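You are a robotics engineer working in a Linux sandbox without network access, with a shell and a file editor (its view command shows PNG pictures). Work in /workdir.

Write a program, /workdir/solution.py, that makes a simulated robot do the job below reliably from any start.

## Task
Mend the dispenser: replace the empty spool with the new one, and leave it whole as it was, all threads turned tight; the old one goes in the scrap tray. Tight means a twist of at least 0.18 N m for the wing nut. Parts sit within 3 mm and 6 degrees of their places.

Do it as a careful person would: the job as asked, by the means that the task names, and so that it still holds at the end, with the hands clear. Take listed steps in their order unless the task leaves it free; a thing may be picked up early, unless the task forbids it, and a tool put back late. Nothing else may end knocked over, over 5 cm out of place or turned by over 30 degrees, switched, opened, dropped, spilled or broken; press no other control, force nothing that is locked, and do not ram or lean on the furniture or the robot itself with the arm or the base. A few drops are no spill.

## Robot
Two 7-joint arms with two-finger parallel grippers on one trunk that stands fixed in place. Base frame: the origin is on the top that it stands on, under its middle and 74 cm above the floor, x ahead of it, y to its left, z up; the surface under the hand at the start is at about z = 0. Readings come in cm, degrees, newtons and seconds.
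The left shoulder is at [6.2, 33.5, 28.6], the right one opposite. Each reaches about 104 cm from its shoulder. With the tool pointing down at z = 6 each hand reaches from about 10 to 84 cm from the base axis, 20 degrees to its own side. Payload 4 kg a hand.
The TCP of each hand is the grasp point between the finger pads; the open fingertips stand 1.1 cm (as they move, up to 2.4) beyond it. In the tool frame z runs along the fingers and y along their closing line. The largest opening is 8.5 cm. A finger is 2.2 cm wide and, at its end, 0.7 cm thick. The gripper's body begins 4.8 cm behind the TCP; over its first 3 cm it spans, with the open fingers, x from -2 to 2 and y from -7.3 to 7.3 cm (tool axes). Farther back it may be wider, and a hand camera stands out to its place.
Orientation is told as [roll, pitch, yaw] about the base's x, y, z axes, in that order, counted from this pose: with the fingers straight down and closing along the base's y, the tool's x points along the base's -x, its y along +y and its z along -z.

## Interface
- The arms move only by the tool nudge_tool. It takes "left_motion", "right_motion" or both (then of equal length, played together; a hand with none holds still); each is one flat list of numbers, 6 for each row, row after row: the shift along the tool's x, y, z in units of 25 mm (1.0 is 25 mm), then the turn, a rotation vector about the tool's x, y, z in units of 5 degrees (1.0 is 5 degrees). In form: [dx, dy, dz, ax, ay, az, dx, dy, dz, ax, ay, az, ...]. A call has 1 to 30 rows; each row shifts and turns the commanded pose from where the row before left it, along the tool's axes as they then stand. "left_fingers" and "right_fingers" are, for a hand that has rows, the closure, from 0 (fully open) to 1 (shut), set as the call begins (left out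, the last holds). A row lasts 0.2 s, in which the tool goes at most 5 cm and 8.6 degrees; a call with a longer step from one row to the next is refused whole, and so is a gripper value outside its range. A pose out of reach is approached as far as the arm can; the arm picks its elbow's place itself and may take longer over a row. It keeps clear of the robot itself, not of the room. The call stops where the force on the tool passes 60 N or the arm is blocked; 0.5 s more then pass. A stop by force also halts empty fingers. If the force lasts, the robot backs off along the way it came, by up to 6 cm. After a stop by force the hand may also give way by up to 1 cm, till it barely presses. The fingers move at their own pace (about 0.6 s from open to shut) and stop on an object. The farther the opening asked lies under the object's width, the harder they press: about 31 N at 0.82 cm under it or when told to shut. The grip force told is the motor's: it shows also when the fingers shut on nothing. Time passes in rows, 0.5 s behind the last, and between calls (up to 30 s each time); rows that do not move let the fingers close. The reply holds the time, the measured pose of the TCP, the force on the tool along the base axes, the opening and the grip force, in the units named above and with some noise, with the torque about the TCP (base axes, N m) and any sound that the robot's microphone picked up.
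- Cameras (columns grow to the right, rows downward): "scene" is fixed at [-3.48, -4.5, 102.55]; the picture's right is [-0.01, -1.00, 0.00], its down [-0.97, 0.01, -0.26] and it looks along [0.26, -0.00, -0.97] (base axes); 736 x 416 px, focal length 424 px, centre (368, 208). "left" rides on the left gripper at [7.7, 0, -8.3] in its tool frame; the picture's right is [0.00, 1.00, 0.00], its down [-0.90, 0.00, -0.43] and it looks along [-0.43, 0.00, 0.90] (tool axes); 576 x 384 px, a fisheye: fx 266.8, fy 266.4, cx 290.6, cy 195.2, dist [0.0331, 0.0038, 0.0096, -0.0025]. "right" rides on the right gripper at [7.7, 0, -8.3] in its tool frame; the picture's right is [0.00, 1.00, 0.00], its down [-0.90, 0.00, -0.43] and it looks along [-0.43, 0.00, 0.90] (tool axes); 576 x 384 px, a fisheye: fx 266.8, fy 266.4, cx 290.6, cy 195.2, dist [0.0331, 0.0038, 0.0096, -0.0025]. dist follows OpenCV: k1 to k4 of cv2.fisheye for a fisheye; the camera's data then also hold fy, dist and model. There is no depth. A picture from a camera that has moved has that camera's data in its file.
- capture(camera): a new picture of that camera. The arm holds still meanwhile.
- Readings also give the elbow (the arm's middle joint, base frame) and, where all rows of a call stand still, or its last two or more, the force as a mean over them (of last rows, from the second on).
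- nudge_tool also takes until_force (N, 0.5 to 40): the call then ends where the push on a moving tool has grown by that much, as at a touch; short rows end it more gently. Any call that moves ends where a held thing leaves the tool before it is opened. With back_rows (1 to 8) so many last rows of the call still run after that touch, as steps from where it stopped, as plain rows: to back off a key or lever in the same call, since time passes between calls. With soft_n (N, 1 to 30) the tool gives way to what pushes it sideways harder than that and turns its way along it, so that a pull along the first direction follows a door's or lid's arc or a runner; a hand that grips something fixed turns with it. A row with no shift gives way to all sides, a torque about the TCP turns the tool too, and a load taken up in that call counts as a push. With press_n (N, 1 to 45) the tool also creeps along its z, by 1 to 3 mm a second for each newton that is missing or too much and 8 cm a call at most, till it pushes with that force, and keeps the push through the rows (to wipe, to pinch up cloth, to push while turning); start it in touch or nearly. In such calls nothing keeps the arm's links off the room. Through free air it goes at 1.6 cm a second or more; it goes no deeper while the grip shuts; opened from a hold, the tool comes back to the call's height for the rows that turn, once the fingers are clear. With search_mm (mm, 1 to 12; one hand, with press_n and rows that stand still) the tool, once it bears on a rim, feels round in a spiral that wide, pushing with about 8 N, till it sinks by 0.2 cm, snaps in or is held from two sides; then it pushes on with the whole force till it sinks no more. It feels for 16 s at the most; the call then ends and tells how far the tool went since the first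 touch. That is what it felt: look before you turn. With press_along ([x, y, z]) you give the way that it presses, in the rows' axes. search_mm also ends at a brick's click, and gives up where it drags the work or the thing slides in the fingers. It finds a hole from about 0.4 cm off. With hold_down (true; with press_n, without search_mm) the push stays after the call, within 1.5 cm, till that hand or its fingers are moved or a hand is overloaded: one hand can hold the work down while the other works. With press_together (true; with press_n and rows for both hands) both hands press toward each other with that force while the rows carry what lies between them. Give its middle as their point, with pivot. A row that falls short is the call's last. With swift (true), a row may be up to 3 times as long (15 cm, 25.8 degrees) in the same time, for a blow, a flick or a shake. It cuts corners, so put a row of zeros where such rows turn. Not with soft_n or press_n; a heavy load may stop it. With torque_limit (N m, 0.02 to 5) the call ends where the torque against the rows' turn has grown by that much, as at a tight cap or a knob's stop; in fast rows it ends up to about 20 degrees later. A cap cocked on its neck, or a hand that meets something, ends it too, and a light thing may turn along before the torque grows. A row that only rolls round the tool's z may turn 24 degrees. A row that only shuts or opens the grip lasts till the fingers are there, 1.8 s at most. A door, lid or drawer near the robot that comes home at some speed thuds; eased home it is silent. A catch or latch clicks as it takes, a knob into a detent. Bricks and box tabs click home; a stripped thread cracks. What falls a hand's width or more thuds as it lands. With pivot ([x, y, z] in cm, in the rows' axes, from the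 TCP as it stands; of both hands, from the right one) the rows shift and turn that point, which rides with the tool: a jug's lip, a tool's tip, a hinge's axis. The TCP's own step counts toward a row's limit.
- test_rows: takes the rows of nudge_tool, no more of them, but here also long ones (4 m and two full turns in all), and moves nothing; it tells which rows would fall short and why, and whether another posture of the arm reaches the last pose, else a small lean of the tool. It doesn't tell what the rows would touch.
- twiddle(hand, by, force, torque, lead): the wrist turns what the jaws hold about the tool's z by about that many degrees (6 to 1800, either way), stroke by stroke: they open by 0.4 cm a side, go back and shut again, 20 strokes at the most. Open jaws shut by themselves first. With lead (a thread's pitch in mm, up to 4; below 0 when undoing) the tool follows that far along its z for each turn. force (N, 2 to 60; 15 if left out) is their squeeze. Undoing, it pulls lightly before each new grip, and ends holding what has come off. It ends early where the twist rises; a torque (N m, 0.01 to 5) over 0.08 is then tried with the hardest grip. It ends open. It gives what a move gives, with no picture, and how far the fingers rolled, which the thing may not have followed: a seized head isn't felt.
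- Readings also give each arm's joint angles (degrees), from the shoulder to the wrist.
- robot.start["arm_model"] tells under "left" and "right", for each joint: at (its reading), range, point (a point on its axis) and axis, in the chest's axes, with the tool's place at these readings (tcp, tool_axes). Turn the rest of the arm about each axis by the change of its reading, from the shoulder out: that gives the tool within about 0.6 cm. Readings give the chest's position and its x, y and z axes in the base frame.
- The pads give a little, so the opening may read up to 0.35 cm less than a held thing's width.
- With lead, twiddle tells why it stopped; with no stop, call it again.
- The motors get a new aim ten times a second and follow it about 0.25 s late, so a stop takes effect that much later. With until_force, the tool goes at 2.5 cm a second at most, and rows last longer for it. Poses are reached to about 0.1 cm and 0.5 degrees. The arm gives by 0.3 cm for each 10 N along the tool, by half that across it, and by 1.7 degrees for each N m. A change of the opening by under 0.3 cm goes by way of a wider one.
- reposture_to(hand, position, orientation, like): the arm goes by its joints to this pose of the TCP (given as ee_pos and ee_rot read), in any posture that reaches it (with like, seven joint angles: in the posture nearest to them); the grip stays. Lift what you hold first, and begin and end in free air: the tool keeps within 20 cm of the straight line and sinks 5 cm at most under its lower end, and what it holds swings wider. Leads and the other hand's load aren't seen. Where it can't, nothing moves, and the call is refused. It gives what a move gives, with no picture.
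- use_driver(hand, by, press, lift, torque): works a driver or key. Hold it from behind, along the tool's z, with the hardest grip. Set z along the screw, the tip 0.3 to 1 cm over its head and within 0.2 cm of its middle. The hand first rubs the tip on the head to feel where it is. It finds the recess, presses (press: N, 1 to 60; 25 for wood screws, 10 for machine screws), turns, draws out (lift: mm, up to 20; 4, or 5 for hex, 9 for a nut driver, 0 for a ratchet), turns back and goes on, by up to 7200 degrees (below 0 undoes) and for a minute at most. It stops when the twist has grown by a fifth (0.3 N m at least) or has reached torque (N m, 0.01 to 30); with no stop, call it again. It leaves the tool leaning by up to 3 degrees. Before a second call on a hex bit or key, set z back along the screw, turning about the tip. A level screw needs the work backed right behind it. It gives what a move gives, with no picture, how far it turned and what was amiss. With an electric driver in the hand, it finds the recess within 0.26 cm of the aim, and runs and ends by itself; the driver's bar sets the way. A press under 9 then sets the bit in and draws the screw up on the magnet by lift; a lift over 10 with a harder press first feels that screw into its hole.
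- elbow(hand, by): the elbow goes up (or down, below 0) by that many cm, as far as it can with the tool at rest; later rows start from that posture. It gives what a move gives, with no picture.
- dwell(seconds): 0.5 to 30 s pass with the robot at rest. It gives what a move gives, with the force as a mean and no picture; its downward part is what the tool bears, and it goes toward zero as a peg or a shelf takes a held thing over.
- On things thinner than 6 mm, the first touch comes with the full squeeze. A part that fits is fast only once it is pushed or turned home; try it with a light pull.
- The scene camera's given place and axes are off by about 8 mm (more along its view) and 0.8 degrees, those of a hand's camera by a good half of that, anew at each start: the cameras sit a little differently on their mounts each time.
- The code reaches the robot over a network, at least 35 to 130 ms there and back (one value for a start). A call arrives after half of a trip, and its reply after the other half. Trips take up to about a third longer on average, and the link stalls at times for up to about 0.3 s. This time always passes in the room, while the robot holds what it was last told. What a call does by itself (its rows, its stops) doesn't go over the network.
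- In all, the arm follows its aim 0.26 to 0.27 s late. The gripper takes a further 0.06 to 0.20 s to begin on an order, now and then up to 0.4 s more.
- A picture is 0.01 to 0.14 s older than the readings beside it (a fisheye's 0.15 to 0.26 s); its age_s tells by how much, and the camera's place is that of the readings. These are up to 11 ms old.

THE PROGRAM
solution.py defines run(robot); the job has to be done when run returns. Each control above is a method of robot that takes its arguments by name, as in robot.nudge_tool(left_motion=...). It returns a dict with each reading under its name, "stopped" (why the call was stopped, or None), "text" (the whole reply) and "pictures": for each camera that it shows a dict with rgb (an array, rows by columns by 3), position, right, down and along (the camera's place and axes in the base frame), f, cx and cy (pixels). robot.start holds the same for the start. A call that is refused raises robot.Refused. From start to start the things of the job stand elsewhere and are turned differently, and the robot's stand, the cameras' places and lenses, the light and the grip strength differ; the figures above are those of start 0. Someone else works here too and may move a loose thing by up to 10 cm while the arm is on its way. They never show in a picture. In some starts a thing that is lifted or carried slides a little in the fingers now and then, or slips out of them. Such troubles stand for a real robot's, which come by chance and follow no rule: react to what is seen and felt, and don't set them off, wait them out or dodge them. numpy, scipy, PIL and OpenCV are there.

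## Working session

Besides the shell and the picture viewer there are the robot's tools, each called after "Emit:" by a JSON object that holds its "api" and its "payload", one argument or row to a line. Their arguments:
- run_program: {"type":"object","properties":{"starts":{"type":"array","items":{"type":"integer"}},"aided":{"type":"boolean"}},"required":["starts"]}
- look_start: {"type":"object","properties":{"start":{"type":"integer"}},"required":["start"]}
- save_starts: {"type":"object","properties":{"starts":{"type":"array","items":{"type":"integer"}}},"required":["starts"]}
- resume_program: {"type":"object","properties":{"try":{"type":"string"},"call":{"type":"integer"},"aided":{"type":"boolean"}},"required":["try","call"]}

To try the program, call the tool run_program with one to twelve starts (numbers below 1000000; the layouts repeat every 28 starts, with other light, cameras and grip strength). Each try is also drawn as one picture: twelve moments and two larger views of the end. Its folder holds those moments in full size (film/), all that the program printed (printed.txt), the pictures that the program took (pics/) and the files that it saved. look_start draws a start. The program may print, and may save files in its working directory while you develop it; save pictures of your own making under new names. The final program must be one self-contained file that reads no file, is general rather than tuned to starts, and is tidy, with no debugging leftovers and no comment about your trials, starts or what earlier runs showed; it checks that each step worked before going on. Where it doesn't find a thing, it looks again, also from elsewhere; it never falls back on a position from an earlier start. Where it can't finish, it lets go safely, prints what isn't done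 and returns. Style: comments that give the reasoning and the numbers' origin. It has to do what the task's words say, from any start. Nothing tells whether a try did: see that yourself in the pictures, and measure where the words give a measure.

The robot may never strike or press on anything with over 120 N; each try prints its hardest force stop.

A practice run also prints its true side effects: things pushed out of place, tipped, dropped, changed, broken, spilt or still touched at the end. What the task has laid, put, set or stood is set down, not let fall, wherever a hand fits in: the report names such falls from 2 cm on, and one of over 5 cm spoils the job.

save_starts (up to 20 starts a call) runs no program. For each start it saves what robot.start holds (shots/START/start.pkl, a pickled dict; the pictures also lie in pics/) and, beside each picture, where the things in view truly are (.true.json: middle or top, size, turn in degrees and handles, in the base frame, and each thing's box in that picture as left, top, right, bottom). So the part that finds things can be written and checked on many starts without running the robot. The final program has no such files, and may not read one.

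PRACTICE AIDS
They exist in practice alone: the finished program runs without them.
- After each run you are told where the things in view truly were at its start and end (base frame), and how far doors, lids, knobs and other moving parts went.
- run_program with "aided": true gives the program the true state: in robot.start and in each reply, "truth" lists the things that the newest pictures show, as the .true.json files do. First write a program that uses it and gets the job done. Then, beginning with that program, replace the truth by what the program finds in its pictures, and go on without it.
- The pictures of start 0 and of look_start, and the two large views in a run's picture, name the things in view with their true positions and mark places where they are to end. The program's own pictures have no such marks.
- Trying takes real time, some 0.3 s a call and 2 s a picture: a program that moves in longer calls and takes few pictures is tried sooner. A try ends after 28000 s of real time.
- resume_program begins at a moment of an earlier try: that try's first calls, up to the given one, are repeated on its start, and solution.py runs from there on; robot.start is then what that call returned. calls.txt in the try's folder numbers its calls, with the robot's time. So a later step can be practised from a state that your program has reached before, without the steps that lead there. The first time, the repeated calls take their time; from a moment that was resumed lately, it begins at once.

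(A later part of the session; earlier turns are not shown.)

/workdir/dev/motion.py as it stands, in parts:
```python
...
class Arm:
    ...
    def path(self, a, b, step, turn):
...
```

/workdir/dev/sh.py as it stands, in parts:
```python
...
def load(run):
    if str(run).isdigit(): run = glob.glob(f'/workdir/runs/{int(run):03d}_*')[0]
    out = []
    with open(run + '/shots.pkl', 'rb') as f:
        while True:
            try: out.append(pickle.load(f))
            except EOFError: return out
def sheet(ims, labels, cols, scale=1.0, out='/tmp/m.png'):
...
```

```bash
cd /workdir && ls -la . dev runs | head -80 && cat dev/motion.py && cat dev/debug.py
```

```text
.:
total 40
drwxr-xr-x  7 agent agent 4096 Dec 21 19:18 .
drwxr-xr-x 22 root  root  4096 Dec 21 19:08 ..
drwxr-xr-x  2 agent agent 4096 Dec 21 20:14 dev
drwxr-xr-x  2 agent agent 4096 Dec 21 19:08 pics
drwxr-xr-x 27 agent agent 4096 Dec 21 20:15 runs
drwxr-xr-x 42 agent agent 4096 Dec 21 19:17 shots
-rw-r--r--  1 agent agent 9027 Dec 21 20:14 solution.py
drwxr-xr-x  3 agent agent 4096 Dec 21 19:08 start0

dev:
total 76
drwxr-xr-x 2 agent agent 4096 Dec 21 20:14 .
drwxr-xr-x 7 agent agent 4096 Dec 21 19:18 ..
-rw-r--r-- 1 agent agent 2851 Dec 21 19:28 base.py
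-rw-r--r-- 1 agent agent 1665 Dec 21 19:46 debug.py
-rw-r--r-- 1 agent agent  807 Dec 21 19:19 e1.py
-rw-r--r-- 1 agent agent 1677 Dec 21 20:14 e10.py
-rw-r--r-- 1 agent agent  638 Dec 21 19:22 e2.py
-rw-r--r-- 1 agent agent 1270 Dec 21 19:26 e3.py
-rw-r--r-- 1 agent agent 1172 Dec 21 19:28 e4.py
-rw-r--r-- 1 agent agent  791 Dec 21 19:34 e5.py
-rw-r--r-- 1 agent agent 3068 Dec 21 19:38 e6.py
-rw-r--r-- 1 agent agent 3214 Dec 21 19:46 e7.py
-rw-r--r-- 1 agent agent  804 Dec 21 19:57 e8.py
-rw-r--r-- 1 agent agent 1387 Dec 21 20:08 e9.py
-rwxr-xr-x 1 agent agent   50 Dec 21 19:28 last.sh
-rw-r--r-- 1 agent agent  735 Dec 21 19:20 mont.py
-rw-r--r-- 1 agent agent 5685 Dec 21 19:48 motion.py
-rw-r--r-- 1 agent agent  848 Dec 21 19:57 sh.py

runs:
total 108
drwxr-xr-x 27 agent agent 4096 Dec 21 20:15 .
drwxr-xr-x  7 agent agent 4096 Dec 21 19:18 ..
drwxr-xr-x  4 agent agent 4096 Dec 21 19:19 003_start0
drwxr-xr-x  4 agent agent 4096 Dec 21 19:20 004_start0
drwxr-xr-x  4 agent agent 4096 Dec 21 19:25 005_start0
drwxr-xr-x  4 agent agent 4096 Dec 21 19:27 006_start0
drwxr-xr-x  4 agent agent 4096 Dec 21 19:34 007_start0
drwxr-xr-x  4 agent agent 4096 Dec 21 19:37 008_start0
drwxr-xr-x  4 agent agent 4096 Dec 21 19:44 009_start7
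drwxr-xr-x  4 agent agent 4096 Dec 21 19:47 010_start7
drwxr-xr-x  4 agent agent 4096 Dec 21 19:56 011_start7
drwxr-xr-x  4 agent agent 4096 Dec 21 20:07 012_start7
drwxr-xr-x  4 agent agent 4096 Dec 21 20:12 013_start0
drwxr-xr-x  4 agent agent 4096 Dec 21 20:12 013_start1
drwxr-xr-x  4 agent agent 4096 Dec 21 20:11 013_start10
drwxr-xr-x  4 agent agent 4096 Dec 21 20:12 013_start12
drwxr-xr-x  4 agent agent 4096 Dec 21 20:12 013_start15
drwxr-xr-x  4 agent agent 4096 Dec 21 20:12 013_start2
drwxr-xr-x  4 agent agent 4096 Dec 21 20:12 013_start3
drwxr-xr-x  4 agent agent 4096 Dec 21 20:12 013_start5
drwxr-xr-x  4 agent agent 4096 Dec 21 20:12 013_start6
drwxr-xr-x  4 agent agent 4096 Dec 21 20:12 013_start9
drwxr-xr-x  4 agent agent 4096 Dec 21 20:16 014_start0
drwxr-xr-x  4 agent agent 4096 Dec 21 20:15 014_start1
drwxr-xr-x  4 agent agent 4096 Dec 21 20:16 014_start2
drwxr-xr-x  4 agent agent 4096 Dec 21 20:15 014_start3
drwxr-xr-x  4 agent agent 4096 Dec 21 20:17 014_start4
import math
from collections import namedtuple

import cv2
import numpy as np
from scipy.optimize import least_squares
from scipy.spatial.transform import Rotation

UP = np.array([0.0, 0.0, 1.0])
TOOL_DOWN = np.diag([-1.0, 1.0, -1.0])
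STILL = [0.0] * 6
WRIST = 30.95
OPEN = 8.5

Pose = namedtuple("Pose", "p yaw tilt", defaults=(0.0,))


class Trouble(Exception):
    pass


def axes(yaw, tilt=0.0):
    return Rotation.from_euler("yz", [-tilt, yaw], degrees=True).as_matrix() @ TOOL_DOWN


def wrap(angle, period=360.0):
    return (angle + period / 2) % period - period / 2


def at(xy, z):
    return np.array([xy[0], xy[1], z], float)


class Arm:
    def __init__(self, robot, side, reading):
        self.robot, self.side, self.reading = robot, side, reading
        model = robot.start["arm_model"][side]
        self.shoulder = at(model["point"][0], robot.start["chest position"][2])
        self.hand_sign = -np.sign(np.dot(model["axis"][6], model["tool_axes"][2]))
        self.resync()

    def read(self, name):
        return self.reading[f"{self.side}_{name}"]

    @property
    def p(self):
        return np.array(self.read("ee_pos"), float)

    @property
    def R(self):
        return Rotation.from_euler("xyz", self.read("ee_rot"), degrees=True).as_matrix() @ TOOL_DOWN

    @property
    def force(self):
        return np.array(self.read("force"), float)

    @property
    def gap(self):
        return self.read("finger_gap")

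    def bearing(self, p):
        return math.degrees(math.atan2(p[1] - self.shoulder[1], p[0] - self.shoulder[0]))

    def yaw_for(self, p, twist):
        return self.bearing(p) - 180 + twist

    def span(self, pose):
        return np.linalg.norm(pose.p - WRIST * axes(pose.yaw, pose.tilt)[:, 2] - self.shoulder)

    def resync(self):
        R = self.R
        yaw = math.degrees(math.atan2(-R[0, 1], R[1, 1]))
        near = self.yaw_for(self.p, self.hand_sign * self.read("joint angles")[6])
        self.aim_p, self.aim_R = self.p, R
        self.pose = Pose(self.p, near + wrap(yaw - near), math.degrees(math.asin(-R[2, 0])))

    def path(self, a, b, step, turn):
        ra, rb = a.p - self.shoulder, b.p - self.shoulder
        sweep = self.bearing(b.p) - self.bearing(a.p)
        r0, r1 = math.hypot(*ra[:2]), math.hypot(*rb[:2])
        length = math.hypot(math.radians(sweep) * max(r0, r1), r1 - r0, rb[2] - ra[2])
        n = max(1, math.ceil(length / step), math.ceil(math.hypot(b.yaw - a.yaw, b.tilt - a.tilt) / turn))
        poses = []
        for t in np.arange(1, n + 1) / n:
            r, az = r0 + t * (r1 - r0), math.radians(self.bearing(a.p) + t * sweep)
            p = self.shoulder + [r * math.cos(az), r * math.sin(az), ra[2] + t * (rb[2] - ra[2])]
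            poses.append(Pose(p, a.yaw + t * (b.yaw - a.yaw), a.tilt + t * (b.tilt - a.tilt)))
        return poses

    def rows(self, poses):
        p, R, rows = self.aim_p, self.aim_R, []
        for pose in poses:
            Rn = axes(pose.yaw, pose.tilt)
            rows.append([*(R.T @ (pose.p - p) / 2.5), *(Rotation.from_matrix(R.T @ Rn).as_rotvec(degrees=True) / 5)])
            p, R = pose.p, Rn
        return rows

    def send(self, rows, gap=None, **options):
        args = {f"{self.side}_motion": [float(v) for row in rows for v in row]}
        if gap is not None:
            args[f"{self.side}_fingers"] = float(np.clip(1 - gap / OPEN, 0, 1))
        self.reading = self.robot.nudge_tool(**args, **options)
        for row in rows:
            self.aim_p = self.aim_p + self.aim_R @ np.array(row[:3]) * 2.5
            self.aim_R = self.aim_R @ Rotation.from_rotvec(np.array(row[3:]) * 5, degrees=True).as_matrix()
        done = not self.reading["stopped"] and "out of reach" not in self.reading["text"]
        trace(self, rows, gap, options)
        if not done or "press_n" in options:
            self.resync()
        return done

    def follow(self, poses, gap=None, still=0, **options):
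        for i in range(0, len(poses), 30 - still):
            part = poses[i:i + 30 - still]
            last = i + len(part) == len(poses)
            self.pose = part[-1]
            if not self.send(self.rows(part) + [STILL] * (still if last else 0), gap, **options):
                return False
        return True

    def move(self, p=None, yaw=None, tilt=None, step=3.5, turn=8.0, **options):
        goal = Pose(self.pose.p if p is None else np.array(p, float), self.pose.yaw if yaw is None else yaw, self.pose.tilt if tilt is None else tilt)
        return self.follow(self.path(self.pose, goal, step, turn), **options)

    def go(self, p=None, yaw=None, tilt=None, **options):
        if not self.move(p, yaw, tilt, **options):
            raise Trouble("a move fell short: " + str(self.reading["stopped"] or "out of reach"))
        if np.linalg.norm(self.p - self.aim_p) > 0.3:
            self.settle(0.2)

    def settle(self, within=0.06, tries=4):
        goal = self.pose
        for _ in range(tries):
            if np.linalg.norm((self.p - goal.p) * [1, 1, 0.4]) <= within:
                break
            self.aim_p = self.p
            self.follow([goal], still=1)

    def spin(self, by, rise=0.0, turn=23.0, **options):
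        n = math.ceil(abs(by) / turn)
        self.pose = Pose(self.pose.p + rise * UP, self.pose.yaw + by, self.pose.tilt)
        still = options.pop("still", 0)
        return self.send([[0, 0, -rise / n / 2.5, 0, 0, -by / n / 5]] * n + [STILL] * still, **options)

    def grip(self, gap):
        return self.send([STILL] * 3, gap)

    def picture(self):
        shot = self.robot.capture(camera=self.side)
        keep(self, shot)
        return shot["pictures"][self.side]
import pickle as _pk
_LOG = open('log.txt', 'w'); _TAG = ['']; _SHOTS = []; _LAST = {}
_SHORT = {'dispenser foot': 'F', 'brake disc': 'D', 'wing nut': 'N', 'empty spool': 'E', 'spool': 'S', 'scrap tray': 'T'}
def note(*a):
    print(*a, file=_LOG, flush=True)
def tag(t):
    _TAG[0] = t; note('##', t)
def _f(v, n=2): return ' '.join(f'{x:.{n}f}' for x in v)
def _truth(r):
    out = []
    for t in r.get('truth', []) or []:
        if t['name'] in _SHORT and 'centre' in t:
            s = f"{_SHORT[t['name']]}({_f(t['centre'], 1)} y{t['yaw']:.0f} t{t['tilt']})"
            if _LAST.get(t['name']) != s: out.append(s); _LAST[t['name']] = s
    return ' '.join(out)
def trace(a, rows, gap, options):
    r = a.reading
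    ex = [l for l in r['text'].split('\n') if not l.startswith(('left_', 'right_', 'chest', 'clock', 'right joints', 'left joints', 'stops so far'))]
    q = a.read('joint angles')
    note(f"{r['clock']:.0f} {a.side[0]} n{len(rows)}{'' if gap is None else ' g%.1f' % gap} {options or ''} p {_f(a.p)} e {_f(a.p - a.aim_p)} r {_f(a.read('ee_rot'), 1)} F {_f(a.force, 1)} T {_f(a.read('torque'))} gap {a.gap} {a.read('finger_force'):.0f}N q3,4,7 {q[2]:.0f} {q[3]:.0f} {q[6]:.0f}", _truth(r), *[e[:170] for e in ex])
def keep(a, shot):
    pic = shot['pictures'][a.side]
    rec = dict(tag=_TAG[0], side=a.side, pic=pic, p=a.p, R=a.R, gap=a.gap, truth=shot.get('truth'), pose=tuple(a.pose), taken=shot.get('taken'))
    with open('shots.pkl', 'ab') as f: _pk.dump(rec, f)
    note('   pic', len(_SHOTS), _TAG[0], _truth(shot)); _SHOTS.append(1)
def true(r, name):
    for t in r['truth']:
        if t['name'] == name and 'centre' in t: return t
```

```bash
cd /workdir && cat dev/e7.py && cat dev/e9.py && cat dev/sh.py dev/last.sh && cat dev/e10.py
```

```text
def run(robot):
    a = Arm(robot, 'right', robot.start); l = Arm(robot, 'left', robot.start)
    for h, xy in ((l, (30, 40)), (a, None)):
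        h.go(at(h.p, 38))
        p = at(xy, 38) if xy else h.pose.p
        h.go(p, h.yaw_for(p, 0))
    def T(name):
        return true(a.reading, name)
    def L(t):
        tag(t); a.picture()
    c = np.array(T('dispenser foot')['centre'])[:2]
    a.go(at(c, 30), a.yaw_for(c, 0)); L('high')
    sp = np.array(T('spool')['centre']); tray = np.array(T('scrap tray')['centre'])
    fy = T('wing nut')['yaw']
    y0 = a.yaw_for(c, 0)
    for tw in (90, 0, -90):
        a.go(at(c, 16), y0 + tw); L('calib')
    a.go(at(c, 22), y0); L('calib')
    yw = y0 + wrap(fy - y0, 180)
    a.go(at(c, 14), yw, gap=5.6); L('over nut'); a.settle()
    a.go(at(c, 11.8), step=1); a.settle()
    tot = 0
    for i in range(14):
        a.grip(0)
        by = y0 + 90 - a.pose.yaw
        a.spin(by, 0.125 * by / 360); tot += by
        if tot >= 1600:
            p = a.pose.p
            a.move(p + 0.3 * UP, still=3)
            if a.force[2] > -3: break
            a.move(p)
        a.grip(5.6)
        a.spin(-180)
    note('total', tot)
    a.go(at(c, 14), step=1); L('nut held')
    P1 = c + [-4, 14]; P2 = c + [13, 4]
    a.go(yaw=y0); L('nut held')
    a.go(at(P1, 14)); a.go(at(P1, 4)); L('nut low')
    a.move(at(P1, 2.0), step=0.2, until_force=3); L('nut touch')
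    a.grip(4); a.go(at(P1, 7)); L('nut down'); a.go(at(P1, 16), gap=6.2); L('nut down')
    a.go(at(c, 16)); L('over disc')
    a.go(at(c, 10.45), step=1); a.settle(); a.grip(0); L('disc grip')
    a.go(at(c, 14), step=0.5); L('disc held')
    a.go(at(P2, 14)); a.go(at(P2, 4)); a.move(at(P2, 1.5), step=0.2, until_force=3); L('disc touch')
    a.grip(6); a.go(at(P2, 7)); L('disc down'); a.go(at(P2, 16), gap=8); L('disc down')
    a.go(at(c, 16), yw); L('over old')
    a.go(at(c, 8.2), step=1); a.settle(); a.grip(0); L('old grip')
    a.go(at(c, 18), step=1); L('old held')
    a.go(at(tray, 18), a.yaw_for(tray, 0)); L('old held'); a.go(at(tray, 8)); a.move(at(tray, 5.5), step=0.2, until_force=3); L('old touch')
    a.grip(8); a.go(at(tray, 16)); L('old down')
    for tw in (90, -90, 0):
        a.go(at(c, 15), y0 + tw); L('bare')
    a.go(at(sp, 16), a.yaw_for(sp, 0)); L('over new'); sp = np.array(T('spool')['centre']); a.go(at(sp, 11)); L('over new')
    a.go(at(sp, 6.0), step=1); a.settle(); a.grip(0); L('new grip')
    a.go(at(sp, 17.5), step=2); L('new held')
    a.go(at(c, 16.5), yw); a.settle(); L('new over')
    a.move(at(c, 7.5), step=0.3, until_force=5); L('new in')
    a.grip(8); a.go(at(c, 16)); L('new left')
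    a.go(at(P2, 16), y0, gap=6.2); a.go(at(P2, 7)); L('disc lying'); a.go(at(P2, 2.55), step=2); a.settle(); a.grip(0); L('disc grip')
    a.go(at(P2, 14)); a.go(at(c, 13)); a.settle(); L('disc over')
    a.move(at(c, 10), step=0.2, until_force=5); L('disc in')
    a.grip(6); a.go(at(c, 16)); L('disc left')
    a.go(at(P1, 16), gap=4); a.go(at(P1, 7)); L('nut lying'); a.go(at(P1, 2.7), step=2); a.settle(); a.grip(0); L('nut grip')
    a.go(at(P1, 14)); a.go(at(c, 13.2), y0 + 90); a.settle(); L('nut over')
    a.move(at(c, 11.8), step=0.1, until_force=4); L('nut on')
def run(robot):
    a = Arm(robot, 'right', robot.start); l = Arm(robot, 'left', robot.start)
    for h, xy in ((l, (30, 40)), (a, None)):
        h.go(at(h.p, 38))
        p = at(xy, 38) if xy else h.pose.p
        h.go(p, h.yaw_for(p, 0), turn=8.5)
    K = {}
    def T(name):
        t = true(a.reading, name)
        if t: K[name] = t
        return K[name]
    def L(t):
        tag(t); a.picture()
    for n in ('spool', 'dispenser foot'): K[n] = true(robot.start, n)
    c = np.array(T('dispenser foot')['centre'])[:2]
    a.go(at(c, 30), a.yaw_for(c, 0), still=2); L('high')
    y0 = a.yaw_for(c, 0)
    for tw, z in ((90, 15), (0, 21), (-90, 15)):
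        a.go(at(c, z), y0 + tw, still=2); L('calib')
    sp = np.array(T('spool')['centre'])
    tilt = next(t for t in (0, 10, 15, 20, 25, 30) if a.span(Pose(at(sp, 6), a.yaw_for(sp, 0), t)) > 26)
    a.go(at(sp, 17), a.yaw_for(sp, 0), tilt, still=2); L('over new')
    sp = np.array(T('spool')['centre'])
    a.go(at(sp, 11), still=2); L('over new')
    sp = np.array(T('spool')['centre'])
    a.go(at(sp, 6), step=1.5); a.grip(0); L('new grip')
    for i in range(2):
        a.go(at(sp, 19), step=2); L('new held')
        a.go(at(c, 19), y0); L('new held')
        a.go(at(sp, 19), a.yaw_for(sp, 0))
        a.go(at(sp, 9)); L('new held')
    a.move(at(sp, 5), step=0.4, until_force=3); a.grip(8); a.go(at(sp, 12)); L('end')
import pickle, sys, glob, numpy as np
from PIL import Image, ImageDraw
def load(run):
    if str(run).isdigit(): run = glob.glob(f'/workdir/runs/{int(run):03d}_*')[0]
    out = []
    with open(run + '/shots.pkl', 'rb') as f:
        while True:
            try: out.append(pickle.load(f))
            except EOFError: return out
def sheet(ims, labels, cols, scale=1.0, out='/tmp/m.png'):
    ims = [Image.fromarray(np.ascontiguousarray(i)) for i in ims]
    ims = [i.resize((int(i.width*scale), int(i.height*scale)), Image.LANCZOS) for i in ims]
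    w = max(i.width for i in ims); h = max(i.height for i in ims)
    m = Image.new('RGB', (w*cols, h*((len(ims)+cols-1)//cols)))
    for k, i in enumerate(ims):
        ImageDraw.Draw(i).text((3, 3), str(labels[k]), fill=(255, 255, 0))
        m.paste(i, ((k % cols)*w, (k//cols)*h))
    m.save(out)
#!/bin/bash
ls -d /workdir/runs/* | tail -${1:-1}
def run(robot):
    a = Arm(robot, 'right', robot.start); l = Arm(robot, 'left', robot.start)
    l.go(at(l.p, 38)); l.go(at((30, 40), 38))
    a.go(at(a.p, 38))
    t = true(robot.start, 'wing nut'); c = np.array(t['centre'])[:2]; fy = t['yaw']
    V = {-65: 'tipsteps', -127: 'tiplimit', -141: 'hublimit', -53: 'twiddle', -123: 'strip'}[fy]
    y0 = a.yaw_for(c, 0)
    yw = y0 + 30 + wrap(fy + (0 if V in ('hublimit', 'strip') else 90) - y0 - 30, 180)
    a.go(at(c, 30), yw); a.go(at(c, 14), gap=5.6); a.go(at(c, 11.8), step=1); a.settle()
    def rep(n=3):
        tz = [a.read('torque')[2]]
        for i in range(n - 1):
            a.reading = robot.dwell(seconds=0.5); tz.append(a.read('torque')[2])
        note('R', V, 'hand %.0f' % wrap(a.read('ee_rot')[2] - yw), 'nut', wrap(true(a.reading, 'wing nut')['yaw'] - fy), 'foot', true(a.reading, 'dispenser foot')['yaw'] - fy, tz, a.gap, a.read('finger_force'), a.read('force'), (a.reading['stopped'] or '')[:90], 'CRACK' if 'crack' in a.reading['text'] else '')
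    a.grip(0); rep()
    if V == 'tipsteps':
        for i in range(12): a.spin(-4, still=1); rep()
    if V in ('tiplimit', 'hublimit'):
        for i in range(3):
            a.spin(-75, turn=2.5, torque_limit=0.25); rep(4); a.grip(5.6); rep(1)
            a.go(yaw=yw + wrap(true(a.reading, 'wing nut')['yaw'] - fy)); a.grip(0); rep(1)
    if V == 'twiddle':
        a.reading = robot.twiddle(hand='right', by=60, force=30, torque=0.28, lead=1.25); note('R', a.reading['text'].split('\n')[-4:], a.reading['stopped']); trace(a, [], None, {}); rep()
    if V == 'strip':
        for i in range(16): a.spin(-10, press_n=40); rep(2)
    a.grip(5.6); rep(1)
```

```bash
cd /workdir && python3 -c "
import sys; sys.path.insert(0,'dev')
from sh import *
S=load(11)
for i,s in enumerate(S): print(i,s['tag'],s['p'].round(1),s['gap'], end=' | ')
print()
print({k:(v if k!='rgb' else v.shape) for k,v in S[0]['pic'].items()})
print(S[0]['truth'])
idx=[0,1,2,4,5,6,8,10,11]
sheet([S[i]['pic']['rgb'] for i in idx],[f'{i} '+S[i]['tag'] for i in idx],3,1.0)
"
```

```text
0 high [ 24.1 -10.2  30.2] 8.5 | 1 calib [ 24.3 -10.3  16. ] 8.5 | 2 calib [ 24.2 -10.2  16. ] 8.5 | 3 calib [ 24.2 -10.2  16. ] 8.5 | 4 calib [ 24.1 -10.2  22. ] 8.5 | 5 over nut [ 24.2 -10.1  14. ] 5.63 | 6 nut held [ 24.1 -10.3  14.2] 1.75 | 7 nut held [ 24.2 -10.3  14.2] 1.75 | 8 nut low [20.1  3.8  4. ] 1.75 | 9 nut touch [20.   3.7  2.8] 1.75 | 10 nut down [20.2  3.8  7. ] 4.04 | 11 nut down [20.1  3.8 16.1] 6.24 | 12 over disc [ 24.  -10.2  16. ] 6.24 | 13 disc grip [ 24.1 -10.2  10.5] 3.61 | 14 disc held [ 24.  -10.1  14. ] 3.61 | 15 disc touch [37.  -6.2  2.6] 3.61 | 16 disc down [37.1 -6.3  7. ] 6.04 | 17 disc down [37.2 -6.1 16.2] 8.05 | 18 over old [ 24.  -10.2  16. ] 8.05 | 19 old grip [ 24.1 -10.2   8.2] 5.27 | 20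 old held [ 24.  -10.2  18. ] 5.27 | 21 old held [33.4 12.2 18. ] 5.27 | 22 old touch [33.5 12.1  6.5] 5.27 | 23 old down [33.6 11.8 16.2] 7.98 | 24 bare [ 24.1 -10.2  15.1] 7.98 | 25 bare [ 24.1 -10.2  15. ] 7.98 | 26 bare [ 24.2 -10.2  15. ] 7.98 | 27 over new [ 38.6 -21.6  15.9] 7.98 | 28 over new [ 38.5 -21.6  11. ] 7.98 | 29 new grip [ 38.6 -21.6   6. ] 5.39 | 30 new held [ 38.7 -21.6  17.7] 5.39 | 31 new over [ 24.2 -10.2  16.5] 5.39 | 32 new in [ 24.1 -10.2   8.2] 5.39 | 33 new left [ 24.1 -10.1  16. ] 8.0 | 34 disc lying [37.1 -6.2  7. ] 6.19 | 35 disc grip [37.  -6.2  2.7] 3.6 | 36 disc over [ 24.2 -10.2  12.9] 3.6 | 37 disc in [ 24.1 -10.2  10.5] 3.6 | 38 disc left [ 24.  -10.3  16. ] 6.03 | 39 nut lying [20.2  3.7  6.8] 4.05 | 40 nut grip [20.2  3.9  2.7] 1.71 | 41 nut over [ 24.1 -10.2  13.2] 1.71 | 42 nut on [ 23.9 -10.   12.5] 1.71 | 
{'position': array([28.81, -4.14, 38.4 ]), 'right': array([ 0.7843, -0.6204,  0.0052]), 'down': array([-0.5617, -0.7066,  0.4303]), 'along': array([-0.2633, -0.3404, -0.9027]), 'f': 266.8, 'cx': 290.6, 'cy': 195.2, 'fy': 266.4, 'dist': array([ 0.0331,  0.0038,  0.0096, -0.0025]), 'model': 'fisheye', 'age_s': 0.209, 'rgb': (384, 576, 3)}
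[{'name': 'dispenser foot', 'centre': [24.1, -10.2, 4.9], 'size': [13.0, 13.0, 9.8], 'yaw': -92.0, 'tilt': 0, 'foot_top_z': [0.0, 9.8]}, {'name': 'spool', 'centre': [38.6, -21.6, 2.9], 'size': [5.6, 5.3, 5.8], 'yaw': 123.0, 'tilt': 0, 'foot_top_z': [0.0, 5.8]}, {'name': 'brake disc', 'centre': [24.1, -10.2, 8.5], 'size': [3.8, 3.6, 1.2], 'yaw': -92.0, 'tilt': 0, 'foot_top_z': [7.9, 9.1]}, {'name': 'wing nut', 'centre': [24.1, -10.2, 10.2], 'size': [4.4, 1.7, 2.2], 'yaw': -92.0, 'tilt': 0, 'foot_top_z': [9.1, 11.3]}, {'name': 'empty spool', 'centre': [24.1, -10.2, 5.0], 'size': [5.6, 5.3, 5.8], 'yaw': -92.0, 'tilt': 0, 'foot_top_z': [2.1, 7.9]}, {'name': 'scrap tray', 'top': [33.5, 12.0, 0.4], 'size': [12.8, 12.8], 'yaw': -90.0}, {'name': 'ball stopper', 'centre': [26.5, 36.0, 1.1], 'size': [1.9, 1.9, 2.1], 'yaw': -90.0, 'tilt': 0, 'foot_top_z': [0.0, 2.1]}, {'name': 'scrap tray', 'centre': [33.5, 12.0, 1.3], 'size': [14.0, 14.0, 2.5], 'yaw': -90.0, 'tilt': 0, 'foot_top_z': [0.0, 2.5]}, {'name': 'two-hole stopper', 'centre': [39.5, 36.5, 0.7], 'size': [3.6, 2.0, 1.4], 'yaw': -55.0, 'tilt': 0, 'foot_top_z': [0.0, 1.4]}, {'name': 'strap buckle', 'centre': [33.0, 29.5, 0.7], 'size': [5.0, 3.2, 1.3], 'yaw': -30.0, 'tilt': 0, 'foot_top_z': [0.0, 1.3]}, {'name': 'sample case', 'centre': [30.5, 53.0, 1.1], 'size': [20.0, 11.8, 2.1], 'yaw': -90.0, 'tilt': 0, 'foot_top_z': [0.0, 2.1]}, {'name': 'leaflet', 'centre': [58.0, -15.6, 13.3], 'size': [42.0, 19.3, 26.5], 'yaw': -93.0, 'tilt': 0, 'foot_top_z': [0.0, 26.5]}, {'name': 'case lid', 'centre': [46.5, 53.0, 2.5], 'size': [19.3, 11.1, 5.0], 'yaw': -88.0, 'tilt': 0, 'foot_top_z': [0.0, 5.0]}]
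```

View /tmp/m.png

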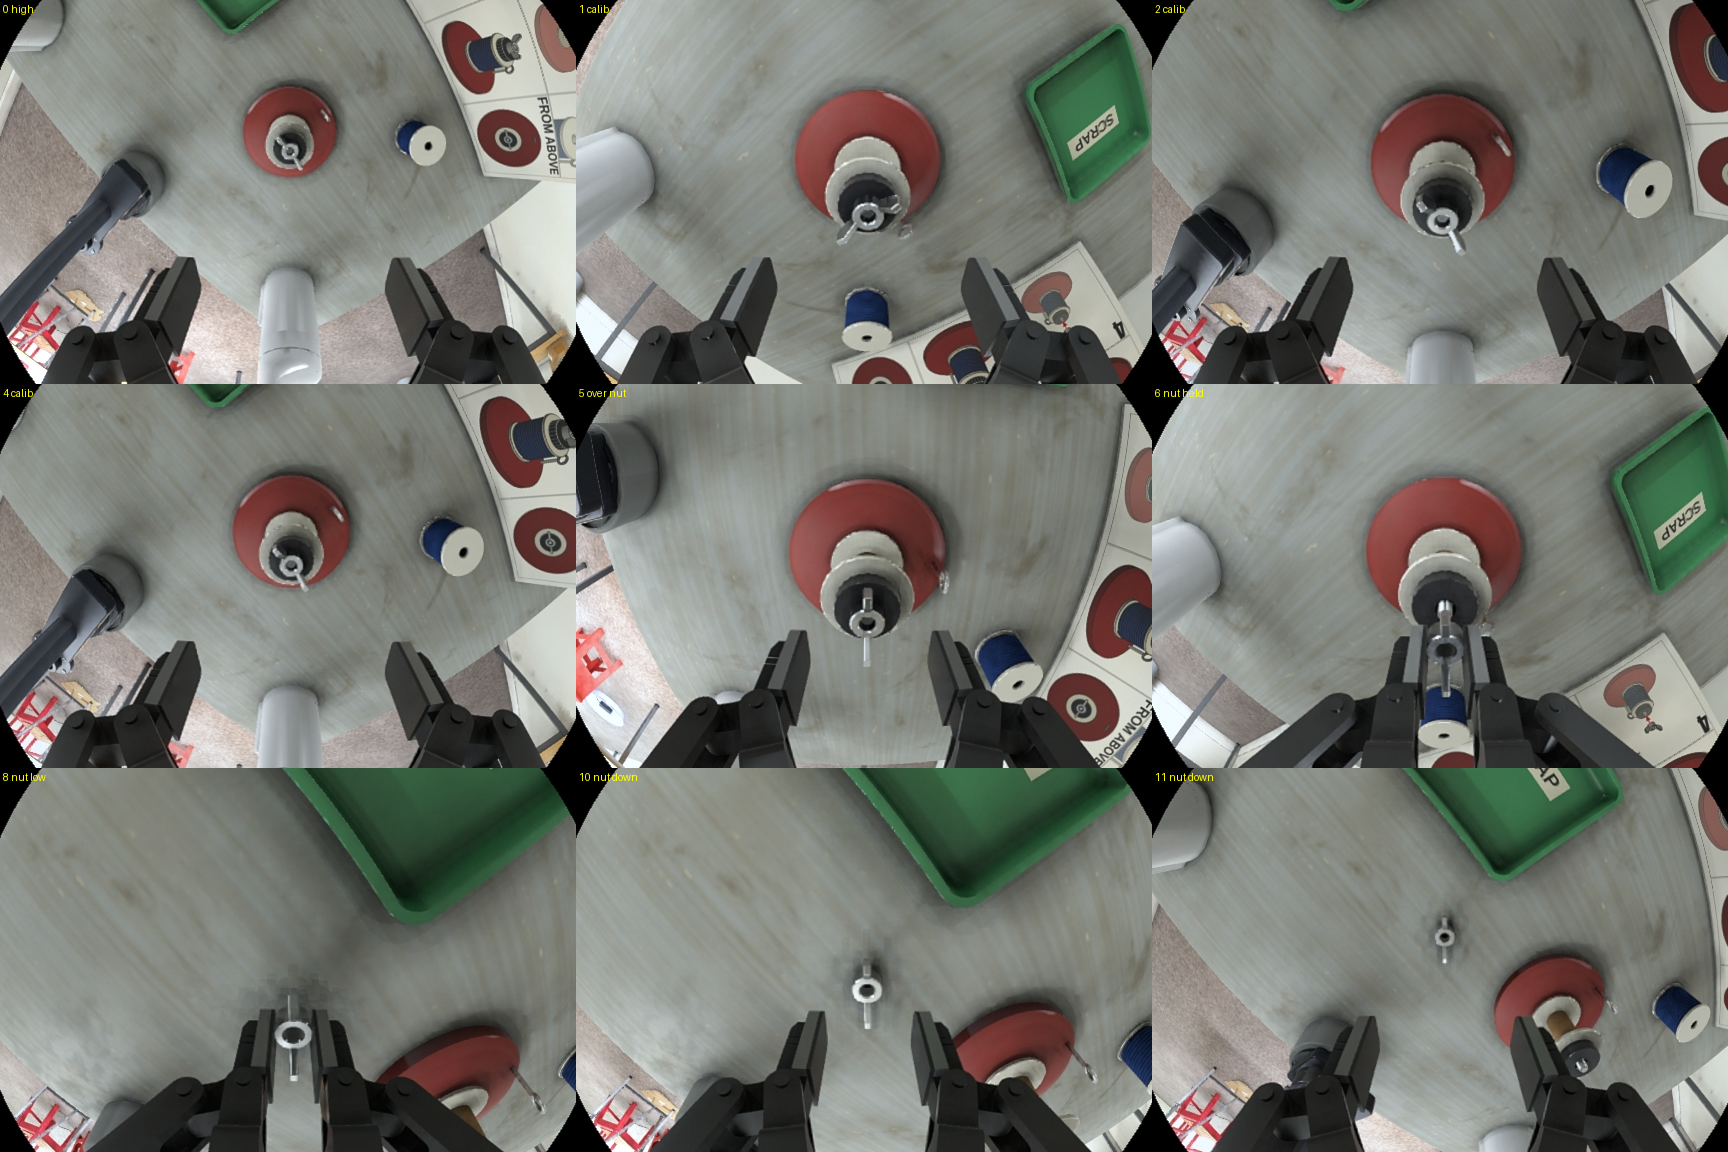

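```bash
cd /workdir && python3 -c "
import sys; sys.path.insert(0,'dev')
from sh import *
S=load(11)
idx=[12,14,16,18,20,22,25,28,29,30,31,33,34,36,38,41]
sheet([S[i]['pic']['rgb'][60:,96:480] for i in idx],[f'{i} '+S[i]['tag'] for i in idx],4,1.15)
"
```

```text
(no output)
```

View /tmp/m.png

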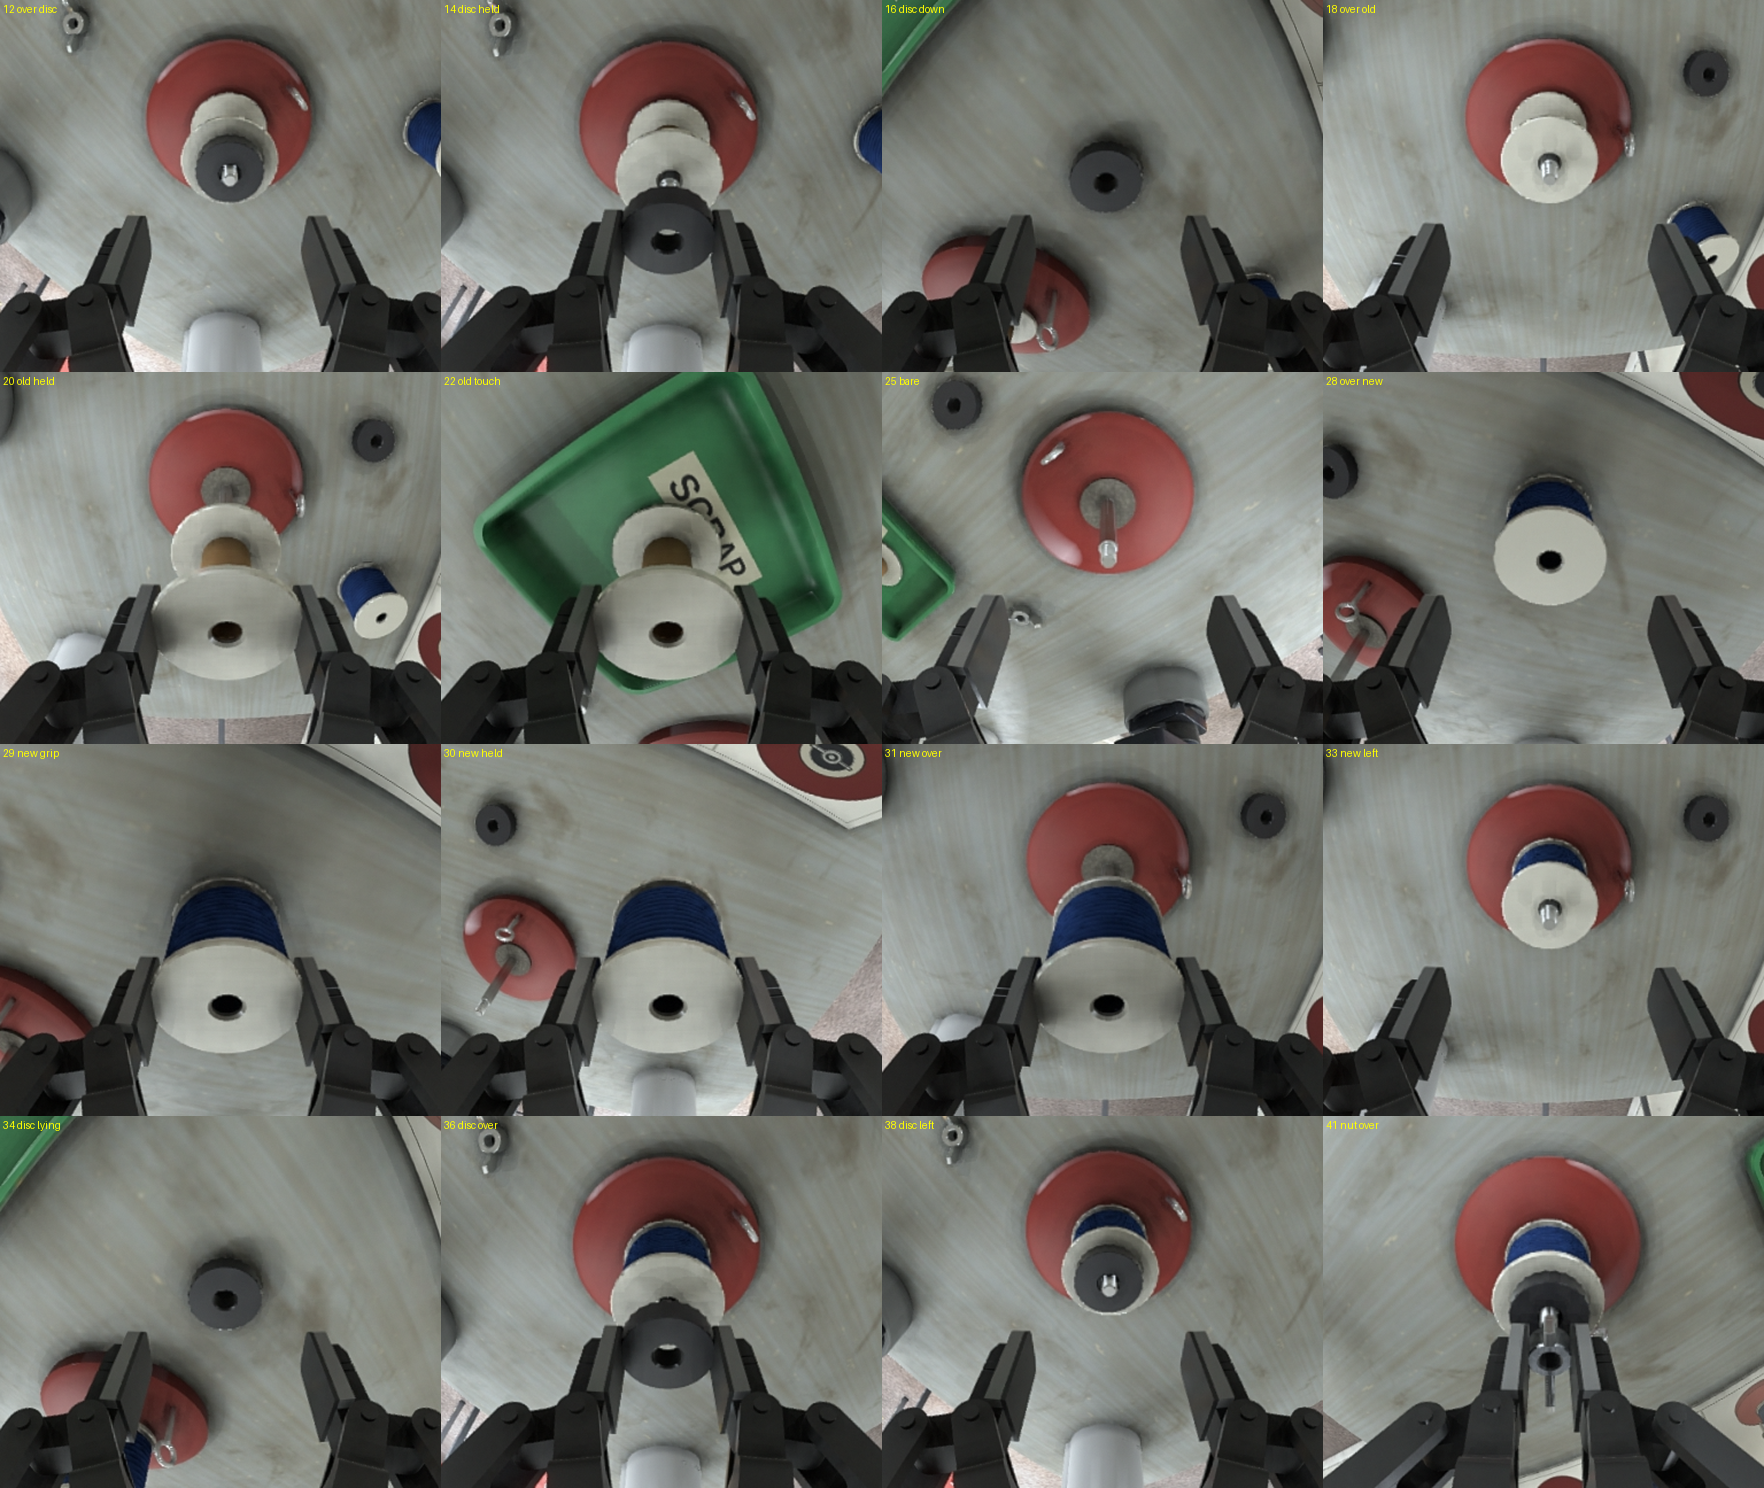

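```bash
cd /workdir && python3 -c "
import sys; sys.path.insert(0,'dev')
from sh import *
import cv2
S=load(11)
def crop(i,u,v,h,z):
    im=S[i]['pic']['rgb'][max(v-h,0):v+h,u-h:u+h]
    return cv2.resize(im,(420,420),interpolation=cv2.INTER_CUBIC)
L=[(1,293,210,50,0),(2,291,215,50,0),(5,291,235,50,0),(6,291,255,60,0),(8,293,265,55,0),(10,291,225,50,0),(39,291,225,50,0),(41,291,265,55,0),(16,291,215,50,0),(14,291,255,55,0),(25,292,165,85,0),(28,292,205,70,0)]
sheet([crop(*l) for l in L],[f'{l[0]} '+S[l[0]]['tag'] for l in L],4,1)
"
```

```text
(no output)
```

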